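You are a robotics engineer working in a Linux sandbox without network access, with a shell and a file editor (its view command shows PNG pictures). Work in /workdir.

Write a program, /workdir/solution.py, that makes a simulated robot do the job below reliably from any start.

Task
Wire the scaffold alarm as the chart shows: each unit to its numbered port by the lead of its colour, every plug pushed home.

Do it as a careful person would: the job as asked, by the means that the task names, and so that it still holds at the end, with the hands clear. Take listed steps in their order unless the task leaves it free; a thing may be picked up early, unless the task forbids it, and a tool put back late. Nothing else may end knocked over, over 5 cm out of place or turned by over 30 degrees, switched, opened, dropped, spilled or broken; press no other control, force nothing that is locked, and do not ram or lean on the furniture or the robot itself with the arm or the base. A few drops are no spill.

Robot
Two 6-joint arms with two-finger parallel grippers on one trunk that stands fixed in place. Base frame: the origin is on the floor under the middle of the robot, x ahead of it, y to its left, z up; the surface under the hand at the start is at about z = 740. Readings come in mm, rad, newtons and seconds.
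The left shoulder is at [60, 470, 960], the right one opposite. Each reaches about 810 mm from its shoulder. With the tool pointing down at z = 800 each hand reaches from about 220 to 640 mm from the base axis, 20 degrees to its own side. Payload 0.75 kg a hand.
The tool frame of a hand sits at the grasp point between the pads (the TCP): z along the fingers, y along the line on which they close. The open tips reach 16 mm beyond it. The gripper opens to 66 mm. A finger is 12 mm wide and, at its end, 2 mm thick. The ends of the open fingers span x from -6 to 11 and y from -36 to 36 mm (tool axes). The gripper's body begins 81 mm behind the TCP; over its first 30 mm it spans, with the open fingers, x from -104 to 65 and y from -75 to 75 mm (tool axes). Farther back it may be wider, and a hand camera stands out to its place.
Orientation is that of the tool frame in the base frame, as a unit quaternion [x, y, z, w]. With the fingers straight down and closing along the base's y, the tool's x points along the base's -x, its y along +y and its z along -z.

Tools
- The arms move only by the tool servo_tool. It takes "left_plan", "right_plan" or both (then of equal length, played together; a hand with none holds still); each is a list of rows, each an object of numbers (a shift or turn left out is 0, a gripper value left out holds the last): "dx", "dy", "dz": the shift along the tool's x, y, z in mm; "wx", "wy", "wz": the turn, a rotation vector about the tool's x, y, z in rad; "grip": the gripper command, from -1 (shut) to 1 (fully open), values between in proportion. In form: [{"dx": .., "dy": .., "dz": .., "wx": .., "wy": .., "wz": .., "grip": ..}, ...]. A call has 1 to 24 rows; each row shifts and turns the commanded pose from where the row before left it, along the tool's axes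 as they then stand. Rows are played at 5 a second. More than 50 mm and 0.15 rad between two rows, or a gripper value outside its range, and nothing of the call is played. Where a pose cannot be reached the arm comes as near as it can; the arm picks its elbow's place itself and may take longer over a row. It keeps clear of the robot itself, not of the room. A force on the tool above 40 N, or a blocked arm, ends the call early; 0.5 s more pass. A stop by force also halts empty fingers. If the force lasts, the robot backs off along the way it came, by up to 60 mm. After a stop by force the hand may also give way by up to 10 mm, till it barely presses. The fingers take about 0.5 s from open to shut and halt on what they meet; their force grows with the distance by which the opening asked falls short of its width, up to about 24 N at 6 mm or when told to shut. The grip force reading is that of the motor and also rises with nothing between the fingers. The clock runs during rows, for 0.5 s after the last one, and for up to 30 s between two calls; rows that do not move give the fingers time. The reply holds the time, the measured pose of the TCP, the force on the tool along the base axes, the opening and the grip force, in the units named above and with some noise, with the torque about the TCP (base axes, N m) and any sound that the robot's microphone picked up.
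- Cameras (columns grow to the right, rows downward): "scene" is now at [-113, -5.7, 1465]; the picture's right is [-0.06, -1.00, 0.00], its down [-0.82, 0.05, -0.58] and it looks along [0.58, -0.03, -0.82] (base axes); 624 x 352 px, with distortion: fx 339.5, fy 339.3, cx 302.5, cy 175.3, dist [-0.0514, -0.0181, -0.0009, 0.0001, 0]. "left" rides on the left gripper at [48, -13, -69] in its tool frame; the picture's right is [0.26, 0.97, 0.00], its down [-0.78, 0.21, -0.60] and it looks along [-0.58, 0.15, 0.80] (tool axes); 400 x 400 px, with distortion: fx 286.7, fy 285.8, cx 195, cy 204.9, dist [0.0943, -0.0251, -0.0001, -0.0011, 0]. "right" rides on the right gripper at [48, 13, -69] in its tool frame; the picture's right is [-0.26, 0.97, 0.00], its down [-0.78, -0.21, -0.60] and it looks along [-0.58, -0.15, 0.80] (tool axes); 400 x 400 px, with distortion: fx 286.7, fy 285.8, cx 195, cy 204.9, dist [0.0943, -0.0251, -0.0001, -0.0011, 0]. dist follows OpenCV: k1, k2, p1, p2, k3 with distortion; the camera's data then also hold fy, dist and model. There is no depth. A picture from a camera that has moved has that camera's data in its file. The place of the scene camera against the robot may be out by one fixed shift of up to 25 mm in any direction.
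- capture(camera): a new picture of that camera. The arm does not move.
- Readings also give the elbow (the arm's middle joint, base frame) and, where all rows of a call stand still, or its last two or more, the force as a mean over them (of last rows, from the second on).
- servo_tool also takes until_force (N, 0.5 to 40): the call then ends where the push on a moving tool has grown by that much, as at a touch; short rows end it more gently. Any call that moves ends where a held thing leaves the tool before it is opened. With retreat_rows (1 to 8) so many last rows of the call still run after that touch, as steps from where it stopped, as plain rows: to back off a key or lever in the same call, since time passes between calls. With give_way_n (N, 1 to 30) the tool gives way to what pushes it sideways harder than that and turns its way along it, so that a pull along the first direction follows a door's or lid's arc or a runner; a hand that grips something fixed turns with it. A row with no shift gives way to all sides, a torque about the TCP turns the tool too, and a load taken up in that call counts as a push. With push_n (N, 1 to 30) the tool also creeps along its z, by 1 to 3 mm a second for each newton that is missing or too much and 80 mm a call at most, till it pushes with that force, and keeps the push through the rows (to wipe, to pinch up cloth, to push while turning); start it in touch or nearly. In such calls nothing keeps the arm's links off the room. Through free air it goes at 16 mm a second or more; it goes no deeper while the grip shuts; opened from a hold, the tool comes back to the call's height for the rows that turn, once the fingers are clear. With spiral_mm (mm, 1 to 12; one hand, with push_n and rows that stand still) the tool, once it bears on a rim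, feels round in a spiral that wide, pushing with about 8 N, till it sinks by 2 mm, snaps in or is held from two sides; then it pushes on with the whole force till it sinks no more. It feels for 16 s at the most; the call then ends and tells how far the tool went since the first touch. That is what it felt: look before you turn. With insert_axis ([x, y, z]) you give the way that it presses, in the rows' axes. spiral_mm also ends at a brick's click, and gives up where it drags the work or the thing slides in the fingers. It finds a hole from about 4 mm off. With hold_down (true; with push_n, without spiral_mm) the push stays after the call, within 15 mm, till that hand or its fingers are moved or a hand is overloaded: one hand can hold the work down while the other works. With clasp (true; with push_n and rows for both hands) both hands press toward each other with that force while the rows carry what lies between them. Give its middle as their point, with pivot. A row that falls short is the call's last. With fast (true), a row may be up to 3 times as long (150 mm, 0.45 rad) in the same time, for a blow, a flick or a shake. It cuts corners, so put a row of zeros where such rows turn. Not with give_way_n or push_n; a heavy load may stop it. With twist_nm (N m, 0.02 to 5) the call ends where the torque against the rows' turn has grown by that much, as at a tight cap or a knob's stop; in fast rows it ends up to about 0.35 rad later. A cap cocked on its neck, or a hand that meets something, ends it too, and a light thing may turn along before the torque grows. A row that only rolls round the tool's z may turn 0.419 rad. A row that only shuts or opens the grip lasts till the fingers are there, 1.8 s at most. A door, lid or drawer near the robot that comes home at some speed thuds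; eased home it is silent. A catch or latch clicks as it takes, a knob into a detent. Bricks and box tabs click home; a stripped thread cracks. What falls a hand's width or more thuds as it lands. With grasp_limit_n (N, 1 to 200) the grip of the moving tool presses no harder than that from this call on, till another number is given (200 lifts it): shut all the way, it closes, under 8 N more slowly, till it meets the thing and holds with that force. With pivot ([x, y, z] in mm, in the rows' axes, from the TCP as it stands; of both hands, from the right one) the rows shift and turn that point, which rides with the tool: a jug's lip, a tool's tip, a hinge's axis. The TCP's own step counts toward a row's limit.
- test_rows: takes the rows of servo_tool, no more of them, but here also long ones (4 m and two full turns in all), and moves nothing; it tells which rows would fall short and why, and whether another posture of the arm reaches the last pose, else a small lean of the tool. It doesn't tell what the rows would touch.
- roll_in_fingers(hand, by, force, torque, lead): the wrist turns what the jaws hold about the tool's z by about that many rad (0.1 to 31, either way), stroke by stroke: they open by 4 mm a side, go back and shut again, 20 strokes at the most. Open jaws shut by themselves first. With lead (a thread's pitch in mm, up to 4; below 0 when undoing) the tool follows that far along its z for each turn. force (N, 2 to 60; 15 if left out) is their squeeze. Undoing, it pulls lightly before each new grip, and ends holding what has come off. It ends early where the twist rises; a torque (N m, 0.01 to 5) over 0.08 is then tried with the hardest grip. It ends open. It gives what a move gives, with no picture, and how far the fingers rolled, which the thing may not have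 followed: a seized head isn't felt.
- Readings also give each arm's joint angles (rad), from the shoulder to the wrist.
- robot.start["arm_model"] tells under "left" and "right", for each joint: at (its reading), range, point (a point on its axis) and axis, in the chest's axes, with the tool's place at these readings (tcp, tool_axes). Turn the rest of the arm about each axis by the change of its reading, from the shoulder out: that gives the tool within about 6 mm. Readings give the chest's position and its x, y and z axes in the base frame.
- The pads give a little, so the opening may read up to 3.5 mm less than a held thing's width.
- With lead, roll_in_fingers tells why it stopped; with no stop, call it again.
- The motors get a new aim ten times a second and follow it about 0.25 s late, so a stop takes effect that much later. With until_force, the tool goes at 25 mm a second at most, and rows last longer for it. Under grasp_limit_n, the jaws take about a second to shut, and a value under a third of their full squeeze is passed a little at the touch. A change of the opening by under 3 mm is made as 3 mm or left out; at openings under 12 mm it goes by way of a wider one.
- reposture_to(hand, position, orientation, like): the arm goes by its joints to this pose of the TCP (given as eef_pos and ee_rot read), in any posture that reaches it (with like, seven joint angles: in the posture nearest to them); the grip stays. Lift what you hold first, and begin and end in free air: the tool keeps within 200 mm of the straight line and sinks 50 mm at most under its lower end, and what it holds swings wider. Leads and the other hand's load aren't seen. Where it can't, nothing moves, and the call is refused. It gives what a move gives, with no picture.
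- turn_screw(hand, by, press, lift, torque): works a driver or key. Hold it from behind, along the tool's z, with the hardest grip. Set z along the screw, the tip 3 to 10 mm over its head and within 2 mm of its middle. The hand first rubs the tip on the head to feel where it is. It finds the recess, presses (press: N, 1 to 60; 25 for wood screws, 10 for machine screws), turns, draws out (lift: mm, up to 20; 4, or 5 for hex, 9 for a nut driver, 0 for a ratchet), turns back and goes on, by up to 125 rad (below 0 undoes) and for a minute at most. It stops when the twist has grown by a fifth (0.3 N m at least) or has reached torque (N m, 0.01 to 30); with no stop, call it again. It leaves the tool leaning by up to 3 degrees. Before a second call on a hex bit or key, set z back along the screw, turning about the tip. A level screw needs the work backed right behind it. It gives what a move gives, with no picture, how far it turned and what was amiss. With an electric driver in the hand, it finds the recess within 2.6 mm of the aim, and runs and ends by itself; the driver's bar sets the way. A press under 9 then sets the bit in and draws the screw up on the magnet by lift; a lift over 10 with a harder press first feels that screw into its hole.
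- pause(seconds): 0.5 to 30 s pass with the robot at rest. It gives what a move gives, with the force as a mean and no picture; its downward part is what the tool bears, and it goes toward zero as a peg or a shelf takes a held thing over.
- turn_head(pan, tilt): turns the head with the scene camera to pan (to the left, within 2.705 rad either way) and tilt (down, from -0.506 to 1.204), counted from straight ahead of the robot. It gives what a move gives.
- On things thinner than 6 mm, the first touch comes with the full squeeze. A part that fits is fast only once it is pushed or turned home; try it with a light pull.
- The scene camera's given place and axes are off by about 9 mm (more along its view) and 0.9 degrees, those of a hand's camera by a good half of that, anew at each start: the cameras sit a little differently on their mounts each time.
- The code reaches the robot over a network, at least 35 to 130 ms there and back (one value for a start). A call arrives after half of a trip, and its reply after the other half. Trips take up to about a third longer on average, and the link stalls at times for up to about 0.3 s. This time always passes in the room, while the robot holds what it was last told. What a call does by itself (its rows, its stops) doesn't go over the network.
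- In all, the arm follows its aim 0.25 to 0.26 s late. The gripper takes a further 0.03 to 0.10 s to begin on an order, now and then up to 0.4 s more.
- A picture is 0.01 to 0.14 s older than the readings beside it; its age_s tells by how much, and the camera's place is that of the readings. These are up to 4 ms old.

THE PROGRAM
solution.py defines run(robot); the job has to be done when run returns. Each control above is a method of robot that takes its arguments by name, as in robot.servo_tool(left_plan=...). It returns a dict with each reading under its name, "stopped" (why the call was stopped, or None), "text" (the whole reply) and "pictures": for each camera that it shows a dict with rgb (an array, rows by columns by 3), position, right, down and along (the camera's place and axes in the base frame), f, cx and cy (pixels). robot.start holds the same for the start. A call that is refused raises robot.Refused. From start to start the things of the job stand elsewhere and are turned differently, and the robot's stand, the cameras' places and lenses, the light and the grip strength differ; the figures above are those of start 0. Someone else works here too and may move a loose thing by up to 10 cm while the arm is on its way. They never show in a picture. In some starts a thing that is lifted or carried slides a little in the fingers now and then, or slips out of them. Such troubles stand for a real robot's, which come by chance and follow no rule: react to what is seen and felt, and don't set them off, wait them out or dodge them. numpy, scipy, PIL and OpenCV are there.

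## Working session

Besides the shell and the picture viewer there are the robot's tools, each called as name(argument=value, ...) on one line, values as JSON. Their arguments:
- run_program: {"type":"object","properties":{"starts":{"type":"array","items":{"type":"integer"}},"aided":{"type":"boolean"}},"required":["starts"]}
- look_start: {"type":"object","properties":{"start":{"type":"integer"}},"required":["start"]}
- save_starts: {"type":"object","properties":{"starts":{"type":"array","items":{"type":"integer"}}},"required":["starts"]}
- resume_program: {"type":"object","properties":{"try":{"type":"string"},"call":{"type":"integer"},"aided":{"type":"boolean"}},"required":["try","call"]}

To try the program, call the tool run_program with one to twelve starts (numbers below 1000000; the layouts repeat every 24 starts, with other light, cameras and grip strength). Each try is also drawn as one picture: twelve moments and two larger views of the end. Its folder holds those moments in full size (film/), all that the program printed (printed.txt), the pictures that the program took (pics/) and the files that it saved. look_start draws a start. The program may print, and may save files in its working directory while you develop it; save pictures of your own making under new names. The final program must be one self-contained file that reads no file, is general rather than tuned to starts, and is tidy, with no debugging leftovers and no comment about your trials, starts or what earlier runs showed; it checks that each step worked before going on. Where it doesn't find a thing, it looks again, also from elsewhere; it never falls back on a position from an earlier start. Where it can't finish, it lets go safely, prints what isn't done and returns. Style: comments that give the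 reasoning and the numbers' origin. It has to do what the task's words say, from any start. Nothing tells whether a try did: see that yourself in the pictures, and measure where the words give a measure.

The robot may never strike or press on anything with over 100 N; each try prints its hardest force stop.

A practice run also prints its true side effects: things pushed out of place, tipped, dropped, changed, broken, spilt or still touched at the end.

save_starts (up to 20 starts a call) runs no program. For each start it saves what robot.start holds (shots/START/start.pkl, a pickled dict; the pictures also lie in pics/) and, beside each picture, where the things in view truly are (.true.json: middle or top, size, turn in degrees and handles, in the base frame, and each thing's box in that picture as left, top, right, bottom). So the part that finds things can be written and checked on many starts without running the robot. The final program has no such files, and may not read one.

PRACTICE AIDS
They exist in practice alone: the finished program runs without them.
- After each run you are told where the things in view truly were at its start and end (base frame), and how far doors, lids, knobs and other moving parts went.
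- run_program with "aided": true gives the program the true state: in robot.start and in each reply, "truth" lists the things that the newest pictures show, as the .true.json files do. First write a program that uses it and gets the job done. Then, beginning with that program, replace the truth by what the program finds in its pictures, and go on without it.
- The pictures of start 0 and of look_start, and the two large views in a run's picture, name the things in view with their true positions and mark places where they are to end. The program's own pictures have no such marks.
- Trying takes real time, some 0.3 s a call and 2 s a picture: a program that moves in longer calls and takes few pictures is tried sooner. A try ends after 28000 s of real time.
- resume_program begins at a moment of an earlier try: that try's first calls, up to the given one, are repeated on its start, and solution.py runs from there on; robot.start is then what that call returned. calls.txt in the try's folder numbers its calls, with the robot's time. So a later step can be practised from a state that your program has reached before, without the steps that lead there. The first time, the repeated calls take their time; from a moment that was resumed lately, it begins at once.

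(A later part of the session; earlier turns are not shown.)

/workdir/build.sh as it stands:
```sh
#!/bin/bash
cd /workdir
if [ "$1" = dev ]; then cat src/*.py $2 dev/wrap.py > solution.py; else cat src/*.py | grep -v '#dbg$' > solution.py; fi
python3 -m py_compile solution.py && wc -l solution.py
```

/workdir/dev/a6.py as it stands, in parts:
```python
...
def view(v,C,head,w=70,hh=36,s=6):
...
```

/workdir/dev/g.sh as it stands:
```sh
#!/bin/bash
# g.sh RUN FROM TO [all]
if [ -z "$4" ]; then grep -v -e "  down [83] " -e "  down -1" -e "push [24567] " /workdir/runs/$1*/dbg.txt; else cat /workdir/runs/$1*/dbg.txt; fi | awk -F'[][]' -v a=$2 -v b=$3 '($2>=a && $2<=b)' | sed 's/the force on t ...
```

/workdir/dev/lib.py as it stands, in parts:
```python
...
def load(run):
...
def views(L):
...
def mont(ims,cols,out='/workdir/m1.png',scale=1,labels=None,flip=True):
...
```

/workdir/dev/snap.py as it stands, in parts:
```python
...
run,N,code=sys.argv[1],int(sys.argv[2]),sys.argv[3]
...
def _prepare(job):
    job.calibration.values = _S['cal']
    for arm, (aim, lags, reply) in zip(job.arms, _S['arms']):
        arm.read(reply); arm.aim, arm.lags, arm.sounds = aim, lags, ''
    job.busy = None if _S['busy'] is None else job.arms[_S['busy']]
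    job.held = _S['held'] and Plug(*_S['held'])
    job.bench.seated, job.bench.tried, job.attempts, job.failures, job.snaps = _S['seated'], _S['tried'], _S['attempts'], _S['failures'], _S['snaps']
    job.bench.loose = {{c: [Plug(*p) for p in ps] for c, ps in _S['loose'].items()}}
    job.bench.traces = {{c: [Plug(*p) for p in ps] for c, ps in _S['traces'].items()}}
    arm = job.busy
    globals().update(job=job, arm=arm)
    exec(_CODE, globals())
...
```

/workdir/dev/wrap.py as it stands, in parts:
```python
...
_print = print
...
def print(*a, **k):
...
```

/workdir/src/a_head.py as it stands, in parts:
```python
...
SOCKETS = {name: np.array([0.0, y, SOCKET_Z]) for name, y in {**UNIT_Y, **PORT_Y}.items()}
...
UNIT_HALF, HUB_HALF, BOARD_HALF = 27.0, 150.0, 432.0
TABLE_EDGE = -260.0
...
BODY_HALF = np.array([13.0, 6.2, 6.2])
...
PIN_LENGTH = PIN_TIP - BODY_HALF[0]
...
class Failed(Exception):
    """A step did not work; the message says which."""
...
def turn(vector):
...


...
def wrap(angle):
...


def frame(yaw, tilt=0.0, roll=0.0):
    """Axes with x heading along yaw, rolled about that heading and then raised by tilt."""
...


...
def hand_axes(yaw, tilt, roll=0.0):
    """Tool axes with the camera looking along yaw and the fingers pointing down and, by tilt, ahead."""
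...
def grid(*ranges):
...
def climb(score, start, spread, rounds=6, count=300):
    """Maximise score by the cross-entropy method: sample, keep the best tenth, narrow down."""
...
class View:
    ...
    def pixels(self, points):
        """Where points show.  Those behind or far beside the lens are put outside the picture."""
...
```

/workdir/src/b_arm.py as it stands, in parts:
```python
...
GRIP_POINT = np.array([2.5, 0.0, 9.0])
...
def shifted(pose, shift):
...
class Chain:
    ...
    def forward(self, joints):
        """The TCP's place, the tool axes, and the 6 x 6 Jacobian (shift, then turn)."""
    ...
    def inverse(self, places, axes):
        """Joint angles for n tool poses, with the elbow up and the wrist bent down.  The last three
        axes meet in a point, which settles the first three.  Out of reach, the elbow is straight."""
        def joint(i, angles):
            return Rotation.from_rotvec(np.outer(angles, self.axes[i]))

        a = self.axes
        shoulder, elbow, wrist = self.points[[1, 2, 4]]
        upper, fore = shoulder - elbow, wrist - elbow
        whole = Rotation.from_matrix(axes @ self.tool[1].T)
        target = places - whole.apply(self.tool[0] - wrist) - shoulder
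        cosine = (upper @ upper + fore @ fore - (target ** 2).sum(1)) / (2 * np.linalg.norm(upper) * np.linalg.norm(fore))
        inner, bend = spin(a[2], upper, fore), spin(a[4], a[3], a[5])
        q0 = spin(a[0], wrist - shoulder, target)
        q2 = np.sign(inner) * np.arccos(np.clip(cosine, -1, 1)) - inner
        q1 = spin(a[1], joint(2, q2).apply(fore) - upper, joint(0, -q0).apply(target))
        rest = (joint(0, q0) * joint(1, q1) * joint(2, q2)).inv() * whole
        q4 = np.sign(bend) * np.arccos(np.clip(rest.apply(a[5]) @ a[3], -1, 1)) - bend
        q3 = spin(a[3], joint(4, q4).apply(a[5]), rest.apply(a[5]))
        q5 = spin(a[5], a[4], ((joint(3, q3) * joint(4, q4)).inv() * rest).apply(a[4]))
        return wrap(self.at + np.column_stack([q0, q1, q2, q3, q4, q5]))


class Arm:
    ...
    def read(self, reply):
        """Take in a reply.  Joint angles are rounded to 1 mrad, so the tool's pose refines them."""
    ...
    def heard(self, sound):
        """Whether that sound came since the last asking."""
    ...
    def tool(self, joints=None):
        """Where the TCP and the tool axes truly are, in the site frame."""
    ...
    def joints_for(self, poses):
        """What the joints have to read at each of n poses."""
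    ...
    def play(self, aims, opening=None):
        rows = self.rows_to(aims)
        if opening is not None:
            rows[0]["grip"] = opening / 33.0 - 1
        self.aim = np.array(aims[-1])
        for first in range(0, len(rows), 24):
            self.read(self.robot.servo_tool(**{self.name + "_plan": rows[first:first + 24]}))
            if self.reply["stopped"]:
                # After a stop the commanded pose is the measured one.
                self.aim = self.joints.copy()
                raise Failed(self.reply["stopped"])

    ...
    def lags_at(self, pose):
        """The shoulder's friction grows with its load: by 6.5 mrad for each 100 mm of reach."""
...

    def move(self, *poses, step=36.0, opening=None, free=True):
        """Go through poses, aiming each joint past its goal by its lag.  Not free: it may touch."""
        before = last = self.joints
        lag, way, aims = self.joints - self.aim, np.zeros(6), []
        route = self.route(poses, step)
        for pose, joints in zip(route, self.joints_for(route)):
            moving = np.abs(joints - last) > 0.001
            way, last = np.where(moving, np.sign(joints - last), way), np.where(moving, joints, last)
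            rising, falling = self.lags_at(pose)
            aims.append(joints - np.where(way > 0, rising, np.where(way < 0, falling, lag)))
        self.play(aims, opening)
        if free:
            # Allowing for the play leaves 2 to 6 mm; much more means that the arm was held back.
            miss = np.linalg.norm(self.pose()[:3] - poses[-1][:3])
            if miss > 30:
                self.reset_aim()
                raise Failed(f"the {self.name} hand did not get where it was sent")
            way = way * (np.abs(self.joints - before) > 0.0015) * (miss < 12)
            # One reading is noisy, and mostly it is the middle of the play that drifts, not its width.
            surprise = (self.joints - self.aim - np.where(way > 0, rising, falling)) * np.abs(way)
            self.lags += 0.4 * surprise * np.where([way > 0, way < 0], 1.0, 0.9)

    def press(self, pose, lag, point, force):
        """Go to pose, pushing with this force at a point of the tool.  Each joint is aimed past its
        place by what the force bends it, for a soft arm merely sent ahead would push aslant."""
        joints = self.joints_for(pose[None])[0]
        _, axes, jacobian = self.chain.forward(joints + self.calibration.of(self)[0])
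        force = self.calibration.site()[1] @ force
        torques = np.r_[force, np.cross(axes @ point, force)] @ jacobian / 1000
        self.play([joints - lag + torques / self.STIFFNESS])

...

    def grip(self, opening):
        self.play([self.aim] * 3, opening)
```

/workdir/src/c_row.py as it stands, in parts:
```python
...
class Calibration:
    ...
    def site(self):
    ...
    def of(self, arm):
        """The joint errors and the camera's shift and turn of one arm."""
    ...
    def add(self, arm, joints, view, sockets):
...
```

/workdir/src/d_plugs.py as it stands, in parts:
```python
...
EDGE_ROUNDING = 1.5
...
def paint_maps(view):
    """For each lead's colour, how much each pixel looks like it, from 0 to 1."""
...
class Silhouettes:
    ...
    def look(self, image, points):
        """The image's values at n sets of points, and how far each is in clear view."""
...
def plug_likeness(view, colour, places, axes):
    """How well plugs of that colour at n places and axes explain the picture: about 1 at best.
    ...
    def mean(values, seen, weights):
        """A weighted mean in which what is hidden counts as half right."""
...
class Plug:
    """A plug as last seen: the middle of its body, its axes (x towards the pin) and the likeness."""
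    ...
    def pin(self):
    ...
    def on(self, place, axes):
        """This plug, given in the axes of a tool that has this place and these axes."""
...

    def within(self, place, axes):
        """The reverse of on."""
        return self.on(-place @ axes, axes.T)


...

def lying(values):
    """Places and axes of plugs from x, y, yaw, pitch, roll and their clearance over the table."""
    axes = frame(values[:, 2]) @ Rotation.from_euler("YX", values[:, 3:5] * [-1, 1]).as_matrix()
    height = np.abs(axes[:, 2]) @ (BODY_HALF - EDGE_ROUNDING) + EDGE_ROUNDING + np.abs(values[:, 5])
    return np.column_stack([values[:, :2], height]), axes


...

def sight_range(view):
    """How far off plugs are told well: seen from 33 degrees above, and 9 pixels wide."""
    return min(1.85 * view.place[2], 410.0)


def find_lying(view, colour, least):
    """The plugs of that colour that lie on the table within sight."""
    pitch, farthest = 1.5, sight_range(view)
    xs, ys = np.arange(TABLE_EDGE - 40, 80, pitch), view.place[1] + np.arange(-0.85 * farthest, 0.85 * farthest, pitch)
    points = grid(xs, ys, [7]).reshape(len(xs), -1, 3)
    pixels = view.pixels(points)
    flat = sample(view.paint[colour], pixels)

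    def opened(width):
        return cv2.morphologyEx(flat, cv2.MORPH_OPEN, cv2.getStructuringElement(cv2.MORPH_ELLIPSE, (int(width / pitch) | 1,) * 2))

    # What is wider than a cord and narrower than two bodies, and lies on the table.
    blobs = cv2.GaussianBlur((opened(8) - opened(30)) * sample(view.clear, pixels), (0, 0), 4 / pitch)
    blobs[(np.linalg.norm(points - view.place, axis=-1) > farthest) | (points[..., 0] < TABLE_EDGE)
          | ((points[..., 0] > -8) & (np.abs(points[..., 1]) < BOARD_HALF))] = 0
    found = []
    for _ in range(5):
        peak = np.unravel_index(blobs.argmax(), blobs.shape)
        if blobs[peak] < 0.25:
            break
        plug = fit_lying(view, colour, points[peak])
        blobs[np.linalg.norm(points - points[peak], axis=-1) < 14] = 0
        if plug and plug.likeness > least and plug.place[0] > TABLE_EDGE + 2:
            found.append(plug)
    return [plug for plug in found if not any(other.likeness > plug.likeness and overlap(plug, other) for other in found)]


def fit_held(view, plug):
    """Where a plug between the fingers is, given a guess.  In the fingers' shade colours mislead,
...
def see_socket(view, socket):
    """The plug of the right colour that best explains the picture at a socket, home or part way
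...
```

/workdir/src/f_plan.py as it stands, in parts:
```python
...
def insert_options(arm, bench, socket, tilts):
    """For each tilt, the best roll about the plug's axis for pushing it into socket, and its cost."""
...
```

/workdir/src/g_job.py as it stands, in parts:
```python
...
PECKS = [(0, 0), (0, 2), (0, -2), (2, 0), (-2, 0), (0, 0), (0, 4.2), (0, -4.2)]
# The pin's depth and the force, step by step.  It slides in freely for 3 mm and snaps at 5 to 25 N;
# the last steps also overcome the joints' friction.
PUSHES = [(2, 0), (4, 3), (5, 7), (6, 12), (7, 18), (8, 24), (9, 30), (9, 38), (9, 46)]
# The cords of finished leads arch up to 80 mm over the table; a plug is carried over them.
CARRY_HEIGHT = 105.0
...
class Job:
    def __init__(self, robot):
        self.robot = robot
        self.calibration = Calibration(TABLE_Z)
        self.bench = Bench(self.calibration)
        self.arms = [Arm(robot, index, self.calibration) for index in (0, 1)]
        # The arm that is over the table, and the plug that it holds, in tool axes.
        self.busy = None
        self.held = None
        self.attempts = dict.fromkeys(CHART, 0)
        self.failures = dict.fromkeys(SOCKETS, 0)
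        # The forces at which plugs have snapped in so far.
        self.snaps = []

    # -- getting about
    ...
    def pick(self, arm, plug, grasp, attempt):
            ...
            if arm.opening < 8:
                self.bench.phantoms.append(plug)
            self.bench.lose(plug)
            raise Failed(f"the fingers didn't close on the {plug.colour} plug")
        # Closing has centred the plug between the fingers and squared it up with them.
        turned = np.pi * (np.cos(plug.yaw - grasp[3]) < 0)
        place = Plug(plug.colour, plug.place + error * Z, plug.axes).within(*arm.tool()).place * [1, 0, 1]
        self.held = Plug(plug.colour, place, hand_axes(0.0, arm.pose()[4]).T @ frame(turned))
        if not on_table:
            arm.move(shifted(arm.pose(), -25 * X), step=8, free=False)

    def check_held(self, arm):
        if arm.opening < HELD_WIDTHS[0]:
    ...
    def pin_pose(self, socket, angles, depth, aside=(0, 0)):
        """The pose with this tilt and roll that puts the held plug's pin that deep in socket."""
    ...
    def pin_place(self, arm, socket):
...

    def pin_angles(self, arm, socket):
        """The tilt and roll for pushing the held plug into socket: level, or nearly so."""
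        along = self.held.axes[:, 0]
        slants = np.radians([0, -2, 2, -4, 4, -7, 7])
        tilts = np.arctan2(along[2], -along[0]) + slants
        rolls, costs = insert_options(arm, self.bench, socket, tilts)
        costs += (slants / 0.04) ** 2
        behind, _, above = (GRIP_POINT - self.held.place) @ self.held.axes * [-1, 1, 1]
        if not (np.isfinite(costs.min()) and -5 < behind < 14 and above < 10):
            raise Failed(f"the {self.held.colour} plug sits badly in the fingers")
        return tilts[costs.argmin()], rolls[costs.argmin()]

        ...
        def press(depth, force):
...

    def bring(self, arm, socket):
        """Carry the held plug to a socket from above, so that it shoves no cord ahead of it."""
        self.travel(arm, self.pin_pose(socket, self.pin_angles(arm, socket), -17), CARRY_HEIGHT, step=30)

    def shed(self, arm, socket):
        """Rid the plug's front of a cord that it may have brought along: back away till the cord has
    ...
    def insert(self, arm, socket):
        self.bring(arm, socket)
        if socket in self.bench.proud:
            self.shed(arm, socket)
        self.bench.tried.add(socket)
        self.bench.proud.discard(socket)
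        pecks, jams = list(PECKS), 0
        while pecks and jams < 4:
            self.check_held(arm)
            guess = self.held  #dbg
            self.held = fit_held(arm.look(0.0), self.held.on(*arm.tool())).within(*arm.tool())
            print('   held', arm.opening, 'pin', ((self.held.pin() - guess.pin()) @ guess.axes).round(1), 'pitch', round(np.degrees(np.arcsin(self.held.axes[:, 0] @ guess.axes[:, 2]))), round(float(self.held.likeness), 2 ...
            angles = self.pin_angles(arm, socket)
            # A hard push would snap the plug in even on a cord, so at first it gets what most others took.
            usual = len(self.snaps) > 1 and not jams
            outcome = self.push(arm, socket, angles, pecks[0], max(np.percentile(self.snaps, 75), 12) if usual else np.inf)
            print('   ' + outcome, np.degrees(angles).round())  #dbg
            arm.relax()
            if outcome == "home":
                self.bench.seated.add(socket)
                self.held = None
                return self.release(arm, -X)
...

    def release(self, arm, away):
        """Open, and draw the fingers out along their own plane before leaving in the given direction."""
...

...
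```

```bash
cd /workdir && cp -r src src_016 && python3 - <<'E'
import re
def sub(f,a,b):
    s=open(f).read()
    assert s.count(a)==1,(f,a,s.count(a))
    open(f,'w').write(s.replace(a,b))
f='src/b_arm.py'
sub(f,'''        q4 = np.sign(bend) * np.arccos(np.clip(rest.apply(a[5]) @ a[3], -1, 1)) - bend
''','''        straight = np.clip(rest.apply(a[5]) @ a[3], -1, 1)
        q4 = np.sign(bend) * np.arccos(straight) - bend
''')
sub(f,'''        return wrap(self.at + np.column_stack([q0, q1, q2, q3, q4, q5]))
''','''        joints = wrap(self.at + np.column_stack([q0, q1, q2, q3, q4, q5]))
        # The two rolling joints share the hand's twist.  It is that twist which stays within half a
        # turn; the last joint may then be past its stop, and mustn't seem to be back in range.
        shared = joints[:, 3] * straight
        joints[:, 5] = wrap(joints[:, 5] + shared) - shared
        return joints
''')
sub(f,'''                # After a stop the commanded pose is the measured one.
                self.aim = self.joints.copy()
''','''                # After a stop the robot aims so that the hand stays where it is, without pressing.
                self.aim = self.slack_aim()
''')
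sub(f,'''    def move(self, *poses''','''    def slack_aim(self):
        """The aim that puts each joint in the middle of its play."""
        return self.joints - self.lags_at(self.pose()).mean(0)

    def move(self, *poses''')
sub(f,"(miss < 12)","(miss < 20)")
s=open(f).read()
i=s.index('    def press(self');j=s.index('    def grip(self')
s=s[:i]+'''    def press(self, pose, lag, point, forces):
        """Go to pose and push at a point of the tool with these forces in turn.  Each joint is aimed
        past its place by what a force bends it, for a soft arm merely sent ahead would push aslant."""
        joints = self.joints_for(pose[None])[0]
        _, axes, jacobian = self.chain.forward(joints + self.calibration.of(self)[0])
        forces = forces @ self.calibration.site()[1].T
        torques = np.hstack([forces, np.cross(axes @ point, forces)]) @ jacobian / 1000
        self.play(joints - lag + torques / self.STIFFNESS)

    def reset_aim(self):
        """Command the pose that the hand has, whatever was commanded before."""
        readings = {key: self.reply[f"{self.name}_{name}"]
                    for key, name in (("position", "eef_pos"), ("orientation", "ee_rot"), ("like", "joint angles"))}
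        try:
            self.read(self.robot.reposture_to(hand=self.name, **readings))
            self.aim = self.joints.copy()
        except self.robot.Refused:
            self.relax()

    def relax(self):
        """Stop pressing."""
        self.play([self.slack_aim()] * 2)

'''+s[j:]
open(f,'w').write(s)

f='src/d_plugs.py'
sub(f,'''    def within(self, place, axes):''','''    def pivoted(self, point, twist):
        """This plug after a turn about a point."""
        return self.on(point - turn(twist) @ point, turn(twist))

    def within(self, place, axes):''')

f='src/g_job.py'
sub(f,'''# The pin's depth and the force, step by step.  It slides in freely for 3 mm and snaps at 5 to 25 N;
# the last steps also overcome the joints' friction.
PUSHES = [(2, 0), (4, 3), (5, 7), (6, 12), (7, 18), (8, 24), (9, 30), (9, 38), (9, 46)]
''','''# The pin's depth, the push and the rocking across it, step by step.  A pin slides in freely for 3 mm
# and snaps at 5 to 25 N.  It wedges at a slant of 5 degrees, which 2 mm at the fingers give it, so
# a plug that doesn't go is rocked, with enough force to overcome the joints' friction.
PUSHES = [(2, 0, 0), (4, 3, 0), (5, 7, 0), (6, 12, 0), (7, 18, 0), (8, 22, 7), (9, 24, 11), (9, 29, 11), (9, 29, 14), (9, 35, 11)]
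PULLS = [(-8, 0), (-15, 7), (-22, 10), (-28, 10), (-34, 12)]
# The round in which it is rocked, sideways and up: mostly in the plane in which it pivots.
ROCKING = np.array([(0, 0, -1), (0, 0, -1), (0, 0.6, 0), (0, 0, 1), (0, 0, 1), (0, -0.6, 0), (0, 0, 0)])
''')
s=open(f).read()
i=s.index('    def pin_angles(');j=s.index('    def bring(')
s=s[:i]+'''    def slant(self, tilt):
        """How far the held plug's nose is up when the hand has this tilt."""
        return tilt - np.arctan2(self.held.axes[2, 0], -self.held.axes[0, 0])

    def pin_angles(self, arm, socket):
        """The tilt and roll for pushing the held plug into socket: level, if the row leaves room for that."""
        slants = np.radians([0, -2, 2, -4, 4, -7, 7, -10, 10, -14, 14])
        tilts = slants - self.slant(0.0)
        rolls, costs = insert_options(arm, self.bench, socket, tilts)
        costs += np.abs(slants) / 0.05
        behind, _, above = (GRIP_POINT - self.held.place) @ self.held.axes * [-1, 1, 1]
        if not (np.isfinite(costs.min()) and -5 < behind < 14 and above < 10):
            raise Failed(f"the {self.held.colour} plug sits badly in the fingers")
        return tilts[costs.argmin()], rolls[costs.argmin()]

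    def work(self, arm, pose, lag, force, rocking):
        """Push or pull the held plug along the sockets' axis, rocking it meanwhile."""
        forces = force * X + rocking * ROCKING @ frame(0.0, 0.0, pose[5]).T
        try:
            arm.press(pose, lag, self.held.place, forces if rocking else forces[:1])
        except Failed:
            # With the joints' friction in the reading, a firm push may end at the robot's 40 N.
            self.check_held(arm)
        print('   work', force, rocking, self.held.on(*arm.tool()).pin().round(1), arm.force().round(), arm.sounds, (arm.reply["stopped"] or "")[:7])  #dbg

    def push(self, arm, socket, angles, aside, most):
        """Lead the pin to the socket and push it along its axis, up to the given force, till it snaps.
        Gives "home", "missed" or "jammed"."""
        # Coming on in even steps keeps each joint on one side of its play.
        for _ in range(3):
            for depth in (-12, -6, -2):
                arm.move(self.pin_pose(socket, angles, depth, aside), step=8, free=depth < -3)
            print('   near', aside, self.pin_place(arm, socket).round(1), 'slant', round(np.degrees(self.slant(angles[0]))))  #dbg
            if np.linalg.norm(self.pin_place(arm, socket)[1:] - aside) < 1.7:
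                break
        lag = arm.joints_for(self.pin_pose(socket, angles, -2, aside)[None])[0] - arm.aim
        arm.heard("snap")
        depths = []
        for depth, force, rocking in (step for step in PUSHES if step[1] <= most):
            self.work(arm, self.pin_pose(socket, angles, depth, aside), lag, force, rocking)
            if "snap" in arm.sounds:
                self.work(arm, self.pin_pose(socket, angles, PIN_LENGTH, aside), lag, min(force, 22), 0)
                break
            depths.append(self.pin_place(arm, socket)[0])
            if len(depths) == 3:
                # In the hole the first three steps gain 2 mm or more, on the face next to nothing.
                if depths[2] - depths[0] < 1.3:
                    arm.relax()
                    return "missed"
                # With its pin in the hole, the plug pivots level between the fingers as the hand goes on.
                self.held = self.held.pivoted(GRIP_POINT, -self.slant(angles[0]) * Y)
        # A plug that was creeping in may snap at the last moment.
        arm.relax()
        return "home" if arm.heard("snap") else "jammed"

    def pull(self, arm):
        """Draw the held plug out of its socket.  It wedges on the way out as it does on the way in."""
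        pose = arm.pose()
        lag = arm.lags_at(pose).mean(0)
        for force, rocking in PULLS:
            self.work(arm, shifted(pose, -4 * X), lag, force, rocking)
            if self.held.on(*arm.tool()).pin()[0] < 1:
                break
        arm.relax()
        if self.held.on(*arm.tool()).pin()[0] > 1:
            raise Failed(f"the {self.held.colour} plug is stuck")

'''+s[j:]
i=s.index('            # A hard push would snap');j=s.index('    def release(')
s=s[:i]+'''            # A hard push would snap the plug in even on a cord, so that is kept for a second go.
            outcome = self.push(arm, socket, angles, pecks[0], np.inf if jams else 30)
            print('   ' + outcome, np.degrees(angles).round())  #dbg
            if outcome == "home":
                self.bench.seated.add(socket)
                self.held = None
                return self.release(arm, -X)
            if outcome == "jammed":
                jams += 1
                self.pull(arm)
            arm.move(self.pin_pose(socket, angles, -8), self.pin_pose(socket, angles, -17), step=8, free=False)
            if outcome == "jammed" and jams == 1:
                self.shed(arm, socket)
            if outcome == "missed" or jams == 2:
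                pecks.pop(0)
        raise Failed(f"the {self.held.colour} plug didn't go into {socket}")

'''+s[j:]
s=s.replace("while pecks and jams < 4:","while pecks and jams < 3:")
s=s.replace('''        # The forces at which plugs have snapped in so far.
        self.snaps = []
''','')
s=s.replace('''        if not on_table:
            arm.move(shifted(arm.pose(), -25 * X), step=8, free=False)
''','''        if not on_table:
            self.pull(arm)
            arm.move(shifted(arm.pose(), -12 * X), step=8, free=False)
''')
open(f,'w').write(s)
E
python3 - <<'E'
exec(open('/workdir/dev/lib.py').read())
# sign check of slant/pivot
j=Job.__new__(Job)
j.held=Plug('red',GRIP_POINT+[0,0,3],hand_axes(0.,0.2).T@frame(0.))
print(np.degrees(j.slant(0.4)),(hand_axes(0.,0.4)@j.held.axes)[:,0])
j.held=j.held.pivoted(GRIP_POINT,-j.slant(0.4)*Y);print(np.degrees(j.slant(0.4)))
E
cat > dev/x2.py <<'E'
socket='port 1';colour='red'
def truth(tag):
    r=job.robot.capture(camera=arm.name);T=r['truth'];T=T['things'] if isinstance(T,dict) else T
    t=max([x for x in T if x['name']==colour+' plug'],key=lambda x:x['centre'][2])
    o,s=job.calibration.site();h=job.held.on(*arm.tool())
    print('   ',tag,'true',t['centre'],t['tilt'],'| est',(s@h.place+o).round(1),round(np.degrees(np.arcsin(h.axes[2,0])),1))
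for aside in ((0,2),(0,0),(0,3),(0,-2),(1.5,1.5)):
    job.held = fit_held(arm.look(0.0), job.held.on(*arm.tool())).within(*arm.tool())
    angles=job.pin_angles(arm,socket)
    out=job.push(arm,socket,angles,aside,30)
    truth(out)
    _print(aside,out,np.degrees(angles).round())
    if out!='missed': job.pull(arm)
    truth('pulled')
    arm.move(job.pin_pose(socket, angles, -8), job.pin_pose(socket, angles, -17), step=8, free=False)
raise Failed('test over')
E
sed -i 's/job.failures, job.snaps = /job.failures, _ = /' dev/snap.py; python3 dev/snap.py 016_start166 202 "$(cat dev/x2.py)"
```

```text
11.459155902616466 [0.98 0.   0.2 ]
22.918311805232932
1794 solution.py
```

```bash
cd /workdir && sed -i 's/pivoted(GRIP_POINT, -self.slant(angles\[0\]) \* Y)/pivoted(GRIP_POINT, self.slant(angles[0]) * Y)/' src/g_job.py && python3 dev/snap.py 016_start166 202 "$(cat dev/x2.py)"
```

```text
1794 solution.py
```

resume_program(try="016_start166", call=202, aided=true)

```text
start 166: the program ran to its end; ended at 455 s after 104 calls; force stops 0; side effects: none; picture: runs/019_start166/film.png
truly, at the start (base frame, mm): red lead middle [373.0, 376.0, 743.0]; red plug middle [415.0, 553.0, 746.0], turned -51.0 degrees; red plug middle [331.0, 199.0, 746.0], turned -56.0 degrees; white lead middle [246.0, 351.0, 743.0]; white plug middle [262.0, 532.0, 746.0], turned -50.0 degrees; white plug middle [230.0, 170.0, 746.0], turned -53.0 degrees; orange lead middle [406.0, 309.0, 743.0]; orange plug middle [423.0, 490.0, 746.0], turned -43.0 degrees; orange plug middle [389.0, 128.0, 746.0], turned -51.0 degrees; blue lead middle [296.0, 393.0, 743.0]; blue plug middle [320.0, 573.0, 746.0], turned -51.0 degrees; blue plug middle [273.0, 213.0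, 746.0], turned -54.0 degrees; green lead middle [302.0, -162.0, 743.0]; green plug middle [307.0, 19.0, 746.0], turned -44.0 degrees; green plug middle [303.0, -342.0, 746.0], turned -51.0 degrees; purple lead middle [377.0, -126.0, 743.0]
truly, at the end (base frame, mm): red lead middle [299.0, 316.0, 745.0]; red plug middle [375.0, 473.0, 746.0], turned 166.0 degrees; red plug middle [344.0, 209.0, 747.0], turned -40.0 degrees; white lead middle [244.0, 351.0, 743.0]; white plug middle [262.0, 532.0, 746.0], turned -56.0 degrees; white plug middle [230.0, 170.0, 746.0], turned -49.0 degrees; orange lead middle [359.0, 294.0, 752.0]; orange plug middle [411.0, 452.0, 746.0], turned -21.0 degrees; orange plug middle [437.0, 190.0, 776.0], turned -94.0 degrees; blue lead middle [290.0, 393.0, 743.0]; blue plug middle [320.0, 573.0, 746.0], turned -18.0 degrees; blue plug middle [246.0, 215.0, 746.0], turned -35.0 degrees; green lead middle [302.0, -162.0, 743.0]; green plug middle [307.0, 19.0, 746.0], turned -45.0 degrees; green plug middle [303.0, -342.0, 746.0], turned -53.0 degrees; purple lead middle [350.0, -83.0, 760.0]
(0, 2) home [35. 12.]
(0, 0) home [31. 12.]
(0, 3) home [28. 12.]
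(0, -2) home [26. 12.]
(1.5, 1.5) home [24.  6.]
[99] Giving up: test over
[104] Not done: red into BATTERY, red into port 1, orange into BEACON, white into SIREN, white into port 3, green in
[104] cpu 4 pics 5
```

```bash
cd /workdir && cut -c1-120 runs/019*/dbg.txt | grep -v -e "work 0 " -e "work 3 "
```

```text
[4]    near (0, 2) [-2.6 -1.5  2.2] slant 0
[7]    work 7 0 [  4.9 126.   36.8] [-12.   6.   4.]  
[8]    work 12 0 [  6.7 126.2  36.5] [-18.   9.   5.]  
[9]    work 18 0 [  7.3 126.4  36.6] [-22.   9.   4.]  
[10]    work 22 7 [ 10.1 126.5  36.2] [-22.   3.   4.]  
[11]    work 24 11 [ 11.9 126.5  36. ] [-26.   7.   2.] snap 
[12]    work 22 0 [ 11.9 126.6  36. ] [-23.   5.   2.] snap 
[14]     home true [436.0, 226.0, 777.0] 86 | est [434.1 228.  772.4] -0.4
[15]    work -8 0 [ 11.2 125.9  36.5] [15. -2. -4.]  
[16]    work -15 7 [ 10.2 125.7  36.7] [22. -6. -2.]  
[17]    work -22 10 [-12.1 117.4  25.2] [-0. -1. -0.] pop 
[19]     pulled true [413.0, 217.0, 767.0] 94 | est [410.4 218.9 762.3] -2.0
[24]    near (0, 0) [-1.6 -1.8  0.6] slant 0
[27]    near (0, 0) [-2.6  1.  -0.1] slant 0
[30]    work 7 0 [  4.5 126.1  35.8] [-14.   7.   3.] pop 
[31]    work 12 0 [  5.5 126.2  35.8] [-15.   3.   3.] pop 
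[32]    work 18 0 [  6.7 126.4  35.6] [-23.   5.   1.] pop 
[33]    work 22 7 [ 10.4 126.5  36. ] [-22.   3.  -1.] popsnap 
[34]    work 22 0 [ 10.4 126.4  36. ] [-22.   6.  -2.] popsnap 
[36]     home true [436.0, 226.0, 776.0] 91 | est [432.9 227.8 772.1] -0.1
[37]    work -8 0 [ 10.  125.8  36.2] [18. -7. -2.] pop 
[38]    work -15 7 [  7.  125.7  36.1] [20. -6. -1.] pop 
[39]    work -22 10 [-13.  120.7  24.3] [ 1. -1. -1.] poppop 
[41]     pulled true [414.0, 221.0, 765.0] 93 | est [410.1 222.8 761.3] -1.8
[46]    near (0, 3) [-2.3 -0.8  2.9] slant 0
[49]    work 7 0 [  4.1 125.7  36.7] [-12.   3.   2.] poppop 
[50]    work 12 0 [  4.8 126.1  36.5] [-19.   7.   1.] poppop 
[51]    work 18 0 [  6.1 126.3  36.5] [-24.   8.   0.] poppop 
[52]    work 22 7 [  9.2 126.2  36.3] [-22.   3.  -0.] poppopsnap 
[53]    work 22 0 [  9.3 126.2  36.3] [-24.   5.  -1.] poppopsnap 
[55]     home true [436.0, 226.0, 777.0] 87 | est [431.8 227.6 772.4] -0.3
[56]    work -8 0 [  9.3 125.4  36.6] [13. -3. -1.] poppop 
[57]    work -15 7 [  7.2 125.4  36. ] [20. -7. -1.] poppop 
[58]    work -22 10 [-14.6 117.4  25.1] [ 1. -1. -1.] poppoppop 
[60]     pulled true [413.0, 218.0, 766.0] 93 | est [408.4 219.8 762.1] -2.0
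[65]    near (0, -2) [-1.7 -0.6 -1.2] slant 0
[68]    work 7 0 [  3.7 126.1  34.6] [-15.   7.   4.] poppoppop 
[69]    work 12 0 [  5.3 126.2  34.7] [-22.   8.   5.] poppoppop 
[70]    work 18 0 [  7.2 126.3  34.5] [-23.   5.   1.] poppoppop 
[71]    work 22 7 [ 10.2 126.7  34.7] [-27.   5.   4.] poppoppopsnap 
[72]    work 22 0 [ 10.1 126.7  34.7] [-29.   7.   5.] poppoppopsnap 
[74]     home true [436.0, 226.0, 775.0] 92 | est [432.3 228.1 770.9] -0.2
[75]    work -8 0 [  9.4 125.8  35.1] [15. -5. -2.] poppoppop 
[76]    work -15 7 [  8.  125.5  35.1] [19. -4.  0.] poppoppop 
[77]    work -22 10 [-11.4 117.4  29.2] [ 1. -2.  2.] poppoppoppop 
[79]     pulled true [415.0, 218.0, 769.0] 92 | est [410.4 220.1 765.2] -1.6
[84]    near (1.5, 1.5) [-1.5  1.2  1.9] slant 0
[87]    work 7 0 [  3.5 126.1  36. ] [-15.   5.   0.] poppoppoppop 
[88]    work 12 0 [  4.6 126.2  35.9] [-17.   4.   0.] poppoppoppop 
[89]    work 18 0 [  5.9 126.4  35.8] [-26.   6.  -1.] poppoppoppop 
[90]    work 22 7 [  9.6 126.4  36.3] [-22.   0.  -2.] poppoppoppopsnap 
[91]    work 22 0 [  9.8 126.6  36.3] [-23.   1.  -4.] poppoppoppopsnap 
[93]     home true [436.0, 226.0, 777.0] 87 | est [432.1 228.1 772.6] -0.5
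[94]    work -8 0 [  9.4 125.5  36.2] [17. -8. -2.] poppoppoppop 
[95]    work -15 7 [  7.3 125.2  36.1] [22. -6. -1.] poppoppoppop 
[96]    work -22 10 [-14.5 119.1  25.2] [ 2. -3. -2.] poppoppoppoppop 
[98]     pulled true [412.0, 220.0, 766.0] 93 | est [407.4 221.4 761.8] -2.6
[99] Giving up: test over
[101]    put down [-124.  143.    9.]
[104] Not done: red into BATTERY, red into port 1, orange into BEACON, white into SIREN, white into port 3, green into M
[104] cpu 4 pics 5
```

```bash
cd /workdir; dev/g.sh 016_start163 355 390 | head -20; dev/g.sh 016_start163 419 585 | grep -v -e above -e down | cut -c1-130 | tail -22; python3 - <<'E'
exec(open('dev/lib.py').read())
L=load('016_start163');V=views(L)
print([v.meta['call'] for v in V if 555<v.meta['call']<650])
W=[v for v in V if v.meta['call'] in (567,568,569,570,573,574,575,576,582,646)]
mont([v.rgb for v in W],4,labels=[v.meta['call'] for v in W])
E
```

```text
[357]    seen [-150.4 -119.7    6.5] 99 0.8 [-0.02  0.01  1.  ]
[360]    above 17 [ 0.3  0.9 16.9]
[364]    width 11.9 F [ 2.  1. 14.]
[367]    put down [-162.  -61.   12.]
[371]    search green [-162.3  -61.     0. ] 0.62 [([-165.0, -52.0], 59, 0.97)]
[373]    search green [-119.1 -358.5   -1.6] 0.62 [([-165.0, -52.0], 59, 0.97), ([-74.0, -392.0], -92, 0.76)]
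[373] PLUG green port 4 [-165.  -52.    7.] 59 0.97 left cost 1.71 ytr [ 59.  20. -16.]
[376]    seen [-165.8  -47.4    9.2] 67 0.75 [0.1  0.28 0.95]
[379]    above 17 [-0.2 -0.  16.2]
[383]    down -4 [-2.1 -3.5  0.5] 2
[384]    width 12.4 F [-2.  2.  3.]
[387]    held 12.1 pin [-3.4  0.1  7.8] pitch 13 0.7 grip [-1.3 -0.1 -1.7]
[387] Trying again: the green plug sits badly in the fingers
[389]    put down [-123.   56.   13.]
[520]    width 11.9 F [-9.  8. 10.]
[528]    search green [-121.    63.9    1.6] 0.62 []
[530]    search green [-121.    63.9    0. ] 0.62 [([-119.0, 46.0], 123, 0.96)]
[530] PLUG green port 4 [-119.   46.    7.] 123 0.96 left cost 2.44 ytr [303.  12.   0.] rest [-125.     58.      8.48    4.19    
[532]    seen [-120.8   42.9    9.4] 111 0.96 [-0.19  0.14  0.97]
[541]    width 12.1 F [-2.  2.  2.]
[549]    search green [-118.9   64.9    1.6] 0.62 [([-122.0, 48.0], 121, 0.63)]
[549] PLUG green port 4 [-122.   48.    6.] 121 0.63 left cost 3.14 ytr [301.  12.   0.] rest [-85.    58.     8.48   3.67   0.21 
[552]    seen [-121.9   43.4    8.4] 110 0.87 [-0.13  0.08  0.99]
[560]    width 11.9 F [-10.   8.   8.]
[568]    search green [-75.7  59.7   0. ] 0.62 [([-88.0, 59.0], 91, 0.89)]
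[568] PLUG green port 4 [-88.  59.   6.] 91 0.89 left cost 1.56 ytr [91. 20. -8.]
[570] Trying again: the green plug is no longer where it was
[572]    search green [-88.3  58.8   1.6] 0.62 []
[574]    search green [-60.    0.    1.6] 0.62 [([-97.0, 64.0], 76, 0.66)]
[574] PLUG green port 4 [-97.  64.   6.] 76 0.66 left cost 0.94 ytr [76. 20. -8.]
[576] Trying again: the green plug is no longer where it was
[578]    search green [-96.5  63.6   1.6] 0.62 []
[580]    search green [-60.    0.    1.6] 0.62 [([-96.0, 63.0], 76, 0.63)]
[580] PLUG green port 4 [-96.  63.   6.] 76 0.63 left cost 1.0 ytr [76. 20. -8.]
[582] Trying again: the green plug is no longer where it was
[582] PLUG yellow GATE [-207. -342.    6.] -98 0.8 right cost 0.48 ytr [-98.  20.   0.]
[568, 570, 572, 574, 576, 578, 580, 582, 586, 596, 605, 619, 621, 631, 646, 648]
```

View /workdir/m1.png

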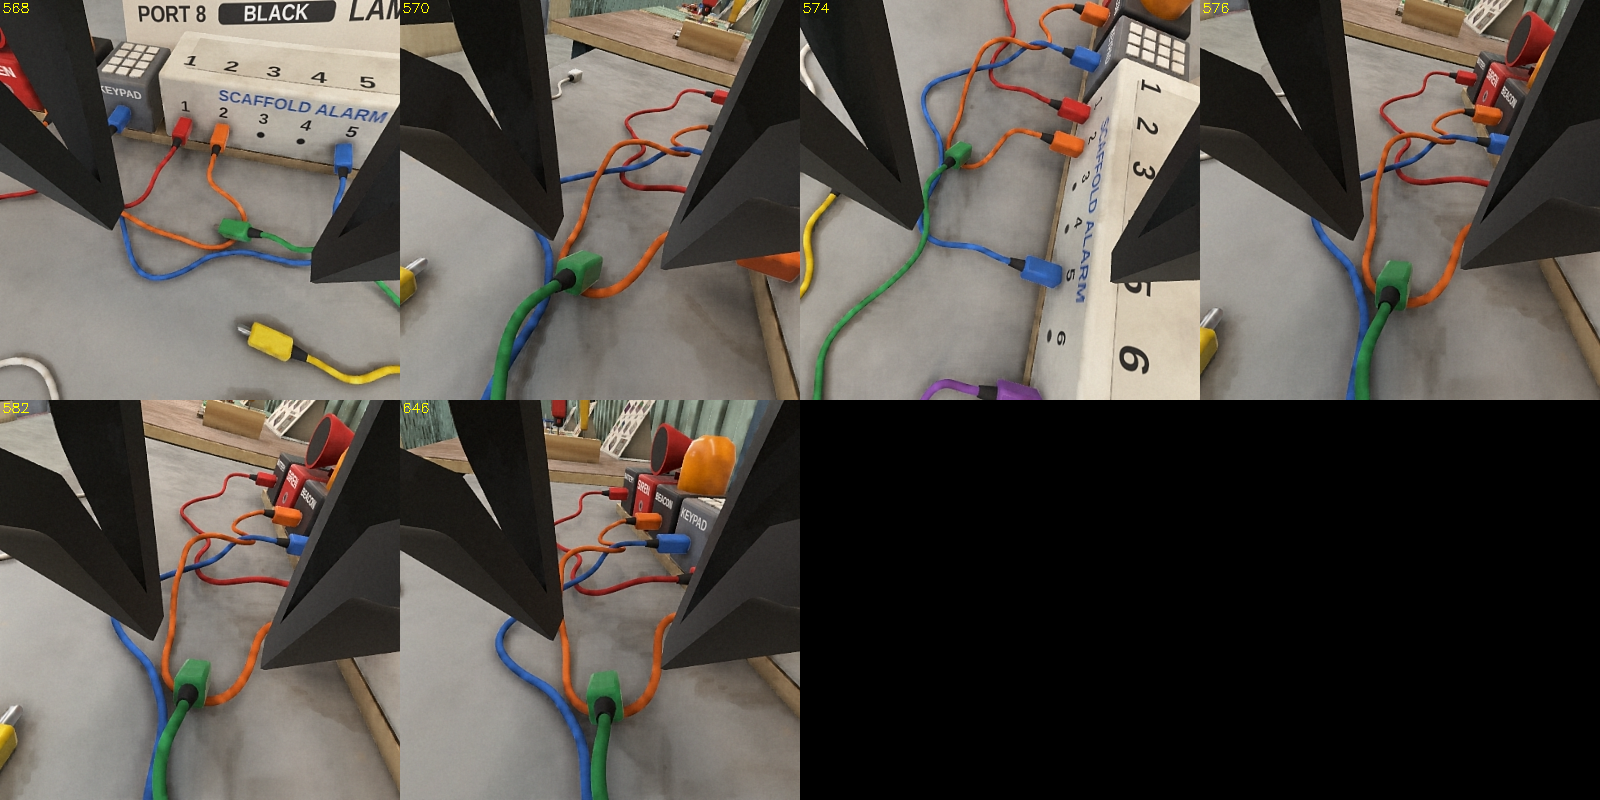

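```bash
cd /workdir && python3 - <<'E'
def sub(f,a,b):
    s=open(f).read()
    assert s.count(a)==1,(f,a,s.count(a))
    open(f,'w').write(s.replace(a,b))
f='src/d_plugs.py'
s=open(f).read()
i=s.index('def lying(values)');j=s.index('def sight_range')
s=s[:i]+'''def lying(view, values):
    """Places and axes of plugs from x, y, yaw, pitch, roll and their clearance over the table.  A plug
    that doesn't lie flat is raised along the line of sight, so that it stays put in the picture."""
    axes = frame(values[:, 2]) @ Rotation.from_euler("YX", values[:, 3:5] * [-1, 1]).as_matrix()
    height = np.abs(axes[:, 2]) @ (BODY_HALF - EDGE_ROUNDING) + EDGE_ROUNDING + np.abs(values[:, 5])
    sight = np.column_stack([values[:, :2], np.full(len(values), BODY_HALF[2])]) - view.place
    return view.place + sight * ((height - view.place[2]) / sight[:, 2])[:, None], axes


def fit_lying(view, colour, spot):
    """The plug that best explains the picture near spot.  Most lie flat; cords under one lift or tip
    it, which is only believed where it fits clearly better."""
    def score(values):
        return plug_likeness(view, colour, *lying(view, values)) - np.abs(values[:, 3:]) @ [0.25, 0.12, 0.006]

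    spot = view.place + (spot - view.place) * (BODY_HALF[2] - view.place[2]) / (spot[2] - view.place[2])
    near = np.arange(-6, 7, 4)
    tries = grid(spot[0] + near, spot[1] + near, np.arange(0, 6.28, 0.35), [0], [0], [0])
    values = score(tries)
    if values.max() < 0.25:
        return None
    # The body looks the same from both ends, so both ways round are tried.
    other_way = np.cos(tries[:, 2] - tries[values.argmax(), 2]) < 0
    fits = [climb(score, tries[start], [2.5, 2.5, 0.15, 0.05, 0.1, 0.5], 6, 120) for start in (values.argmax(), (values * other_way).argmax())]
    if 0.35 < max(fit[1] for fit in fits) < 0.75:
        fits += [climb(score, start + [0, 0, 0, 0, 0, 5], [2.5, 2.5, 0.2, 0.25, 0.4, 7], 10, 200) for start, _ in fits]
    places, axes = lying(view, max(fits, key=lambda fit: fit[1])[0][None])
    return Plug(colour, places[0], axes[0], plug_likeness(view, colour, places, axes)[0])


'''+s[j:]
open(f,'w').write(s)
sub(f,'''    blobs[(np.linalg.norm(points - view.place, axis=-1) > farthest) | (points[..., 0] < TABLE_EDGE)
          | ((points[..., 0] > -8) & (np.abs(points[..., 1]) < BOARD_HALF))] = 0
''','''    blobs[(np.linalg.norm(points - view.place, axis=-1) > farthest) | ~on_table(points)] = 0
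''')
sub(f,"plug.likeness > least and plug.place[0] > TABLE_EDGE + 2:","plug.likeness > least and on_table(plug.place):")
sub(f,'''def find_lying(''','''def on_table(places):
    """Whether a plug can lie there: neither beyond the table's edge nor in the row."""
    return (places[..., 0] > TABLE_EDGE + 2) & ((places[..., 0] < -9) | (np.abs(places[..., 1]) > BOARD_HALF))


def find_lying(''')
E
cat > dev/t29.py <<'E'
exec(open('dev/lib.py').read())
L=load(sys.argv[1]);V=views(L);want=eval(sys.argv[3]);col=sys.argv[2];ims=[];lab=[]
for v in V:
    if v.meta['call'] in want:
        v.paint=paint_maps(v);t=time.time()
        for p in find_lying(v,col,0.45):
            print(v.meta['call'],p.place.round(1),round(np.degrees(p.yaw)),'pitch',round(np.degrees(np.arcsin(p.axes[2,0]))),'roll',round(np.degrees(np.arcsin(p.axes[2,1]))),round(float(p.likeness),2),round(time.time()-t,2))
E
python3 dev/t29.py 016_start163 green '[357,371,376,530,532,549,552,568,570,572,574,576,580,582,646]'; python3 dev/t29.py 016_start162 yellow 'range(786,920)' | head
```

```text
357 [-150.4 -119.9    6.6] 99 pitch -2 roll 1 0.8 0.5
371 [-164.4  -52.     6.3] 59 pitch 0 roll 0 0.97 0.67
376 [-168.5  -52.5   15.2] 67 pitch 2 roll 26 0.86 0.57
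530 [-121.    45.5    9.9] 124 pitch -1 roll 8 0.98 0.46
532 [-120.9   43.1    9.1] 113 pitch -7 roll 15 0.96 0.38
532 [-107.9   -1.8    6.3] -86 pitch 0 roll 0 0.49 0.38
549 [-121.8   48.4    6.3] 121 pitch 0 roll 0 0.63 0.23
552 [-122.5   43.9    9.6] 110 pitch -6 roll 16 0.95 0.64
552 [-111.7   -4.3    6.6] -91 pitch 1 roll 1 0.55 0.64
568 [-88.3  59.    6.5] 91 pitch 0 roll -3 0.89 0.61
568 [-93.9  25.3   8.1] -106 pitch 0 roll 31 0.56 0.61
570 [-99.3  63.3   6.3] 83 pitch 0 roll 0 0.51 0.26
572 [-95.2  61.2  11.5] 78 pitch -31 roll 0 0.79 0.27
574 [-96.5  63.6   6.2] 75 pitch 0 roll 0 0.66 0.27
576 [-95.6  56.9  20.1] 77 pitch -33 roll -2 0.79 0.25
580 [-96.5  63.    6.2] 76 pitch 0 roll 0 0.64 0.27
646 [-94.3  62.6  13.1] 81 pitch -29 roll 2 0.68 0.48
790 [-14.9 -61.3  26.8] 16 pitch 7 roll 3 0.86 0.46
794 [-117.7 -182.9    7.3] 117 pitch -5 roll 0 0.46 0.55
798 [-18.9 -84.4   8.4] 7 pitch 0 roll -6 0.81 0.45
815 [-19.5 -66.4   6.8] 14 pitch 0 roll 1 0.8 0.72
815 [-103.1 -327.5    7.9] 98 pitch 0 roll 24 0.51 0.72
815 [ -46.7 -350.8    7.7] 149 pitch 0 roll -23 0.57 0.72
820 [-13.3 -63.   26.5] 17 pitch 10 roll 3 0.86 1.13
820 [-39.1 -75.4   7.9] -176 pitch 0 roll 28 0.54 1.13
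834 [-18.8 -86.1   7.4] 6 pitch 2 roll 0 0.81 0.45
840 [-26.8 -75.6   7.5] -177 pitch -2 roll 14 0.51 0.51
```

```bash
cd /workdir && python3 - <<'E'
def sub(f,a,b):
    s=open(f).read()
    assert s.count(a)==1,(f,a,s.count(a))
    open(f,'w').write(s.replace(a,b))
f='src/d_plugs.py'
sub(f,"- np.abs(values[:, 3:]) @ [0.25, 0.12, 0.006]","- 0.09 * np.tanh(np.abs(values[:, 3:]) @ [3.3, 1.6, 0.1])")
E
python3 dev/t29.py 016_start163 green '[357,371,376,530,532,549,552,568,570,572,574,576,580,582,646]'; python3 - <<'E'
exec(open('dev/lib.py').read())
L=load('016_start162');V=views(L);ims=[];lab=[]
for v in V:
    if v.meta['call']>=786:
        v.paint=paint_maps(v);p=see_socket(v,'port 6')
        if p: print(v.meta['call'],p.place.round(1),round(float(p.likeness),2))
        if v.meta['call'] in (790,798,815,820,905):
            u=v.pixels(SOCKETS['port 6']-15*X).astype(int);u=np.clip(u,45,354);ims.append(v.rgb[u[1]-45:u[1]+45,u[0]-45:u[0]+45]);lab.append(v.meta['call'])
mont(ims,5,scale=3,labels=lab)
E
```

```text
357 [-150.4 -119.8    6.6] 99 pitch -1 roll 1 0.8 0.6
371 [-164.4  -52.     6.3] 59 pitch 0 roll 0 0.97 0.65
376 [-167.9  -52.    13.4] 69 pitch 16 roll 32 0.89 0.67
530 [-119.5   45.5    7.6] 123 pitch -4 roll 7 0.97 0.54
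532 [-120.8   43.     9. ] 113 pitch -8 roll 16 0.96 0.45
532 [-108.1   -2.6    6.6] -89 pitch 0 roll 0 0.48 0.45
549 [-123.2   43.    21.9] 104 pitch -40 roll 0 0.77 0.26
552 [-122.5   43.9    9.6] 110 pitch -6 roll 16 0.95 0.61
552 [-111.6   -4.5    6.3] -91 pitch 0 roll 1 0.54 0.61
568 [-88.4  58.8   6.4] 91 pitch 0 roll -1 0.89 0.51
568 [-94.   25.3   8.2] -106 pitch -1 roll 31 0.56 0.52
570 [-99.2  63.4   6.2] 83 pitch 0 roll 0 0.51 0.24
572 [-95.2  56.2  21.8] 80 pitch -38 roll 6 0.82 0.25
574 [-94.8  54.5  24.5] 80 pitch -39 roll 13 0.79 0.24
576 [-96.6  54.2  23.6] 78 pitch -34 roll -3 0.8 0.23
580 [-94.5  52.7  27.1] 83 pitch -39 roll 13 0.79 0.26
582 [-94.9  60.4  16.8] 76 pitch -36 roll -3 0.69 0.24
646 [-96.2  54.1  22.4] 74 pitch -34 roll -11 0.86 0.48
790 [-13.8 -55.9  36.2] 0.28
798 [-21.3 -55.4  37.1] 0.86
820 [-22.9 -56.3  36.9] 0.45
834 [-21.  -55.3  37.1] 0.86
856 [-22.5 -56.9  36.5] 0.47
876 [-13.7 -55.5  35.4] 0.27
888 [-12.1 -54.9  34.6] 0.28
905 [-23.1 -56.1  35.4] 0.47
907 [-14.1 -56.3  36.5] 0.32
911 [-14.4 -55.7  33.8] 0.33
913 [-13.2 -55.2  34.9] 0.26
```

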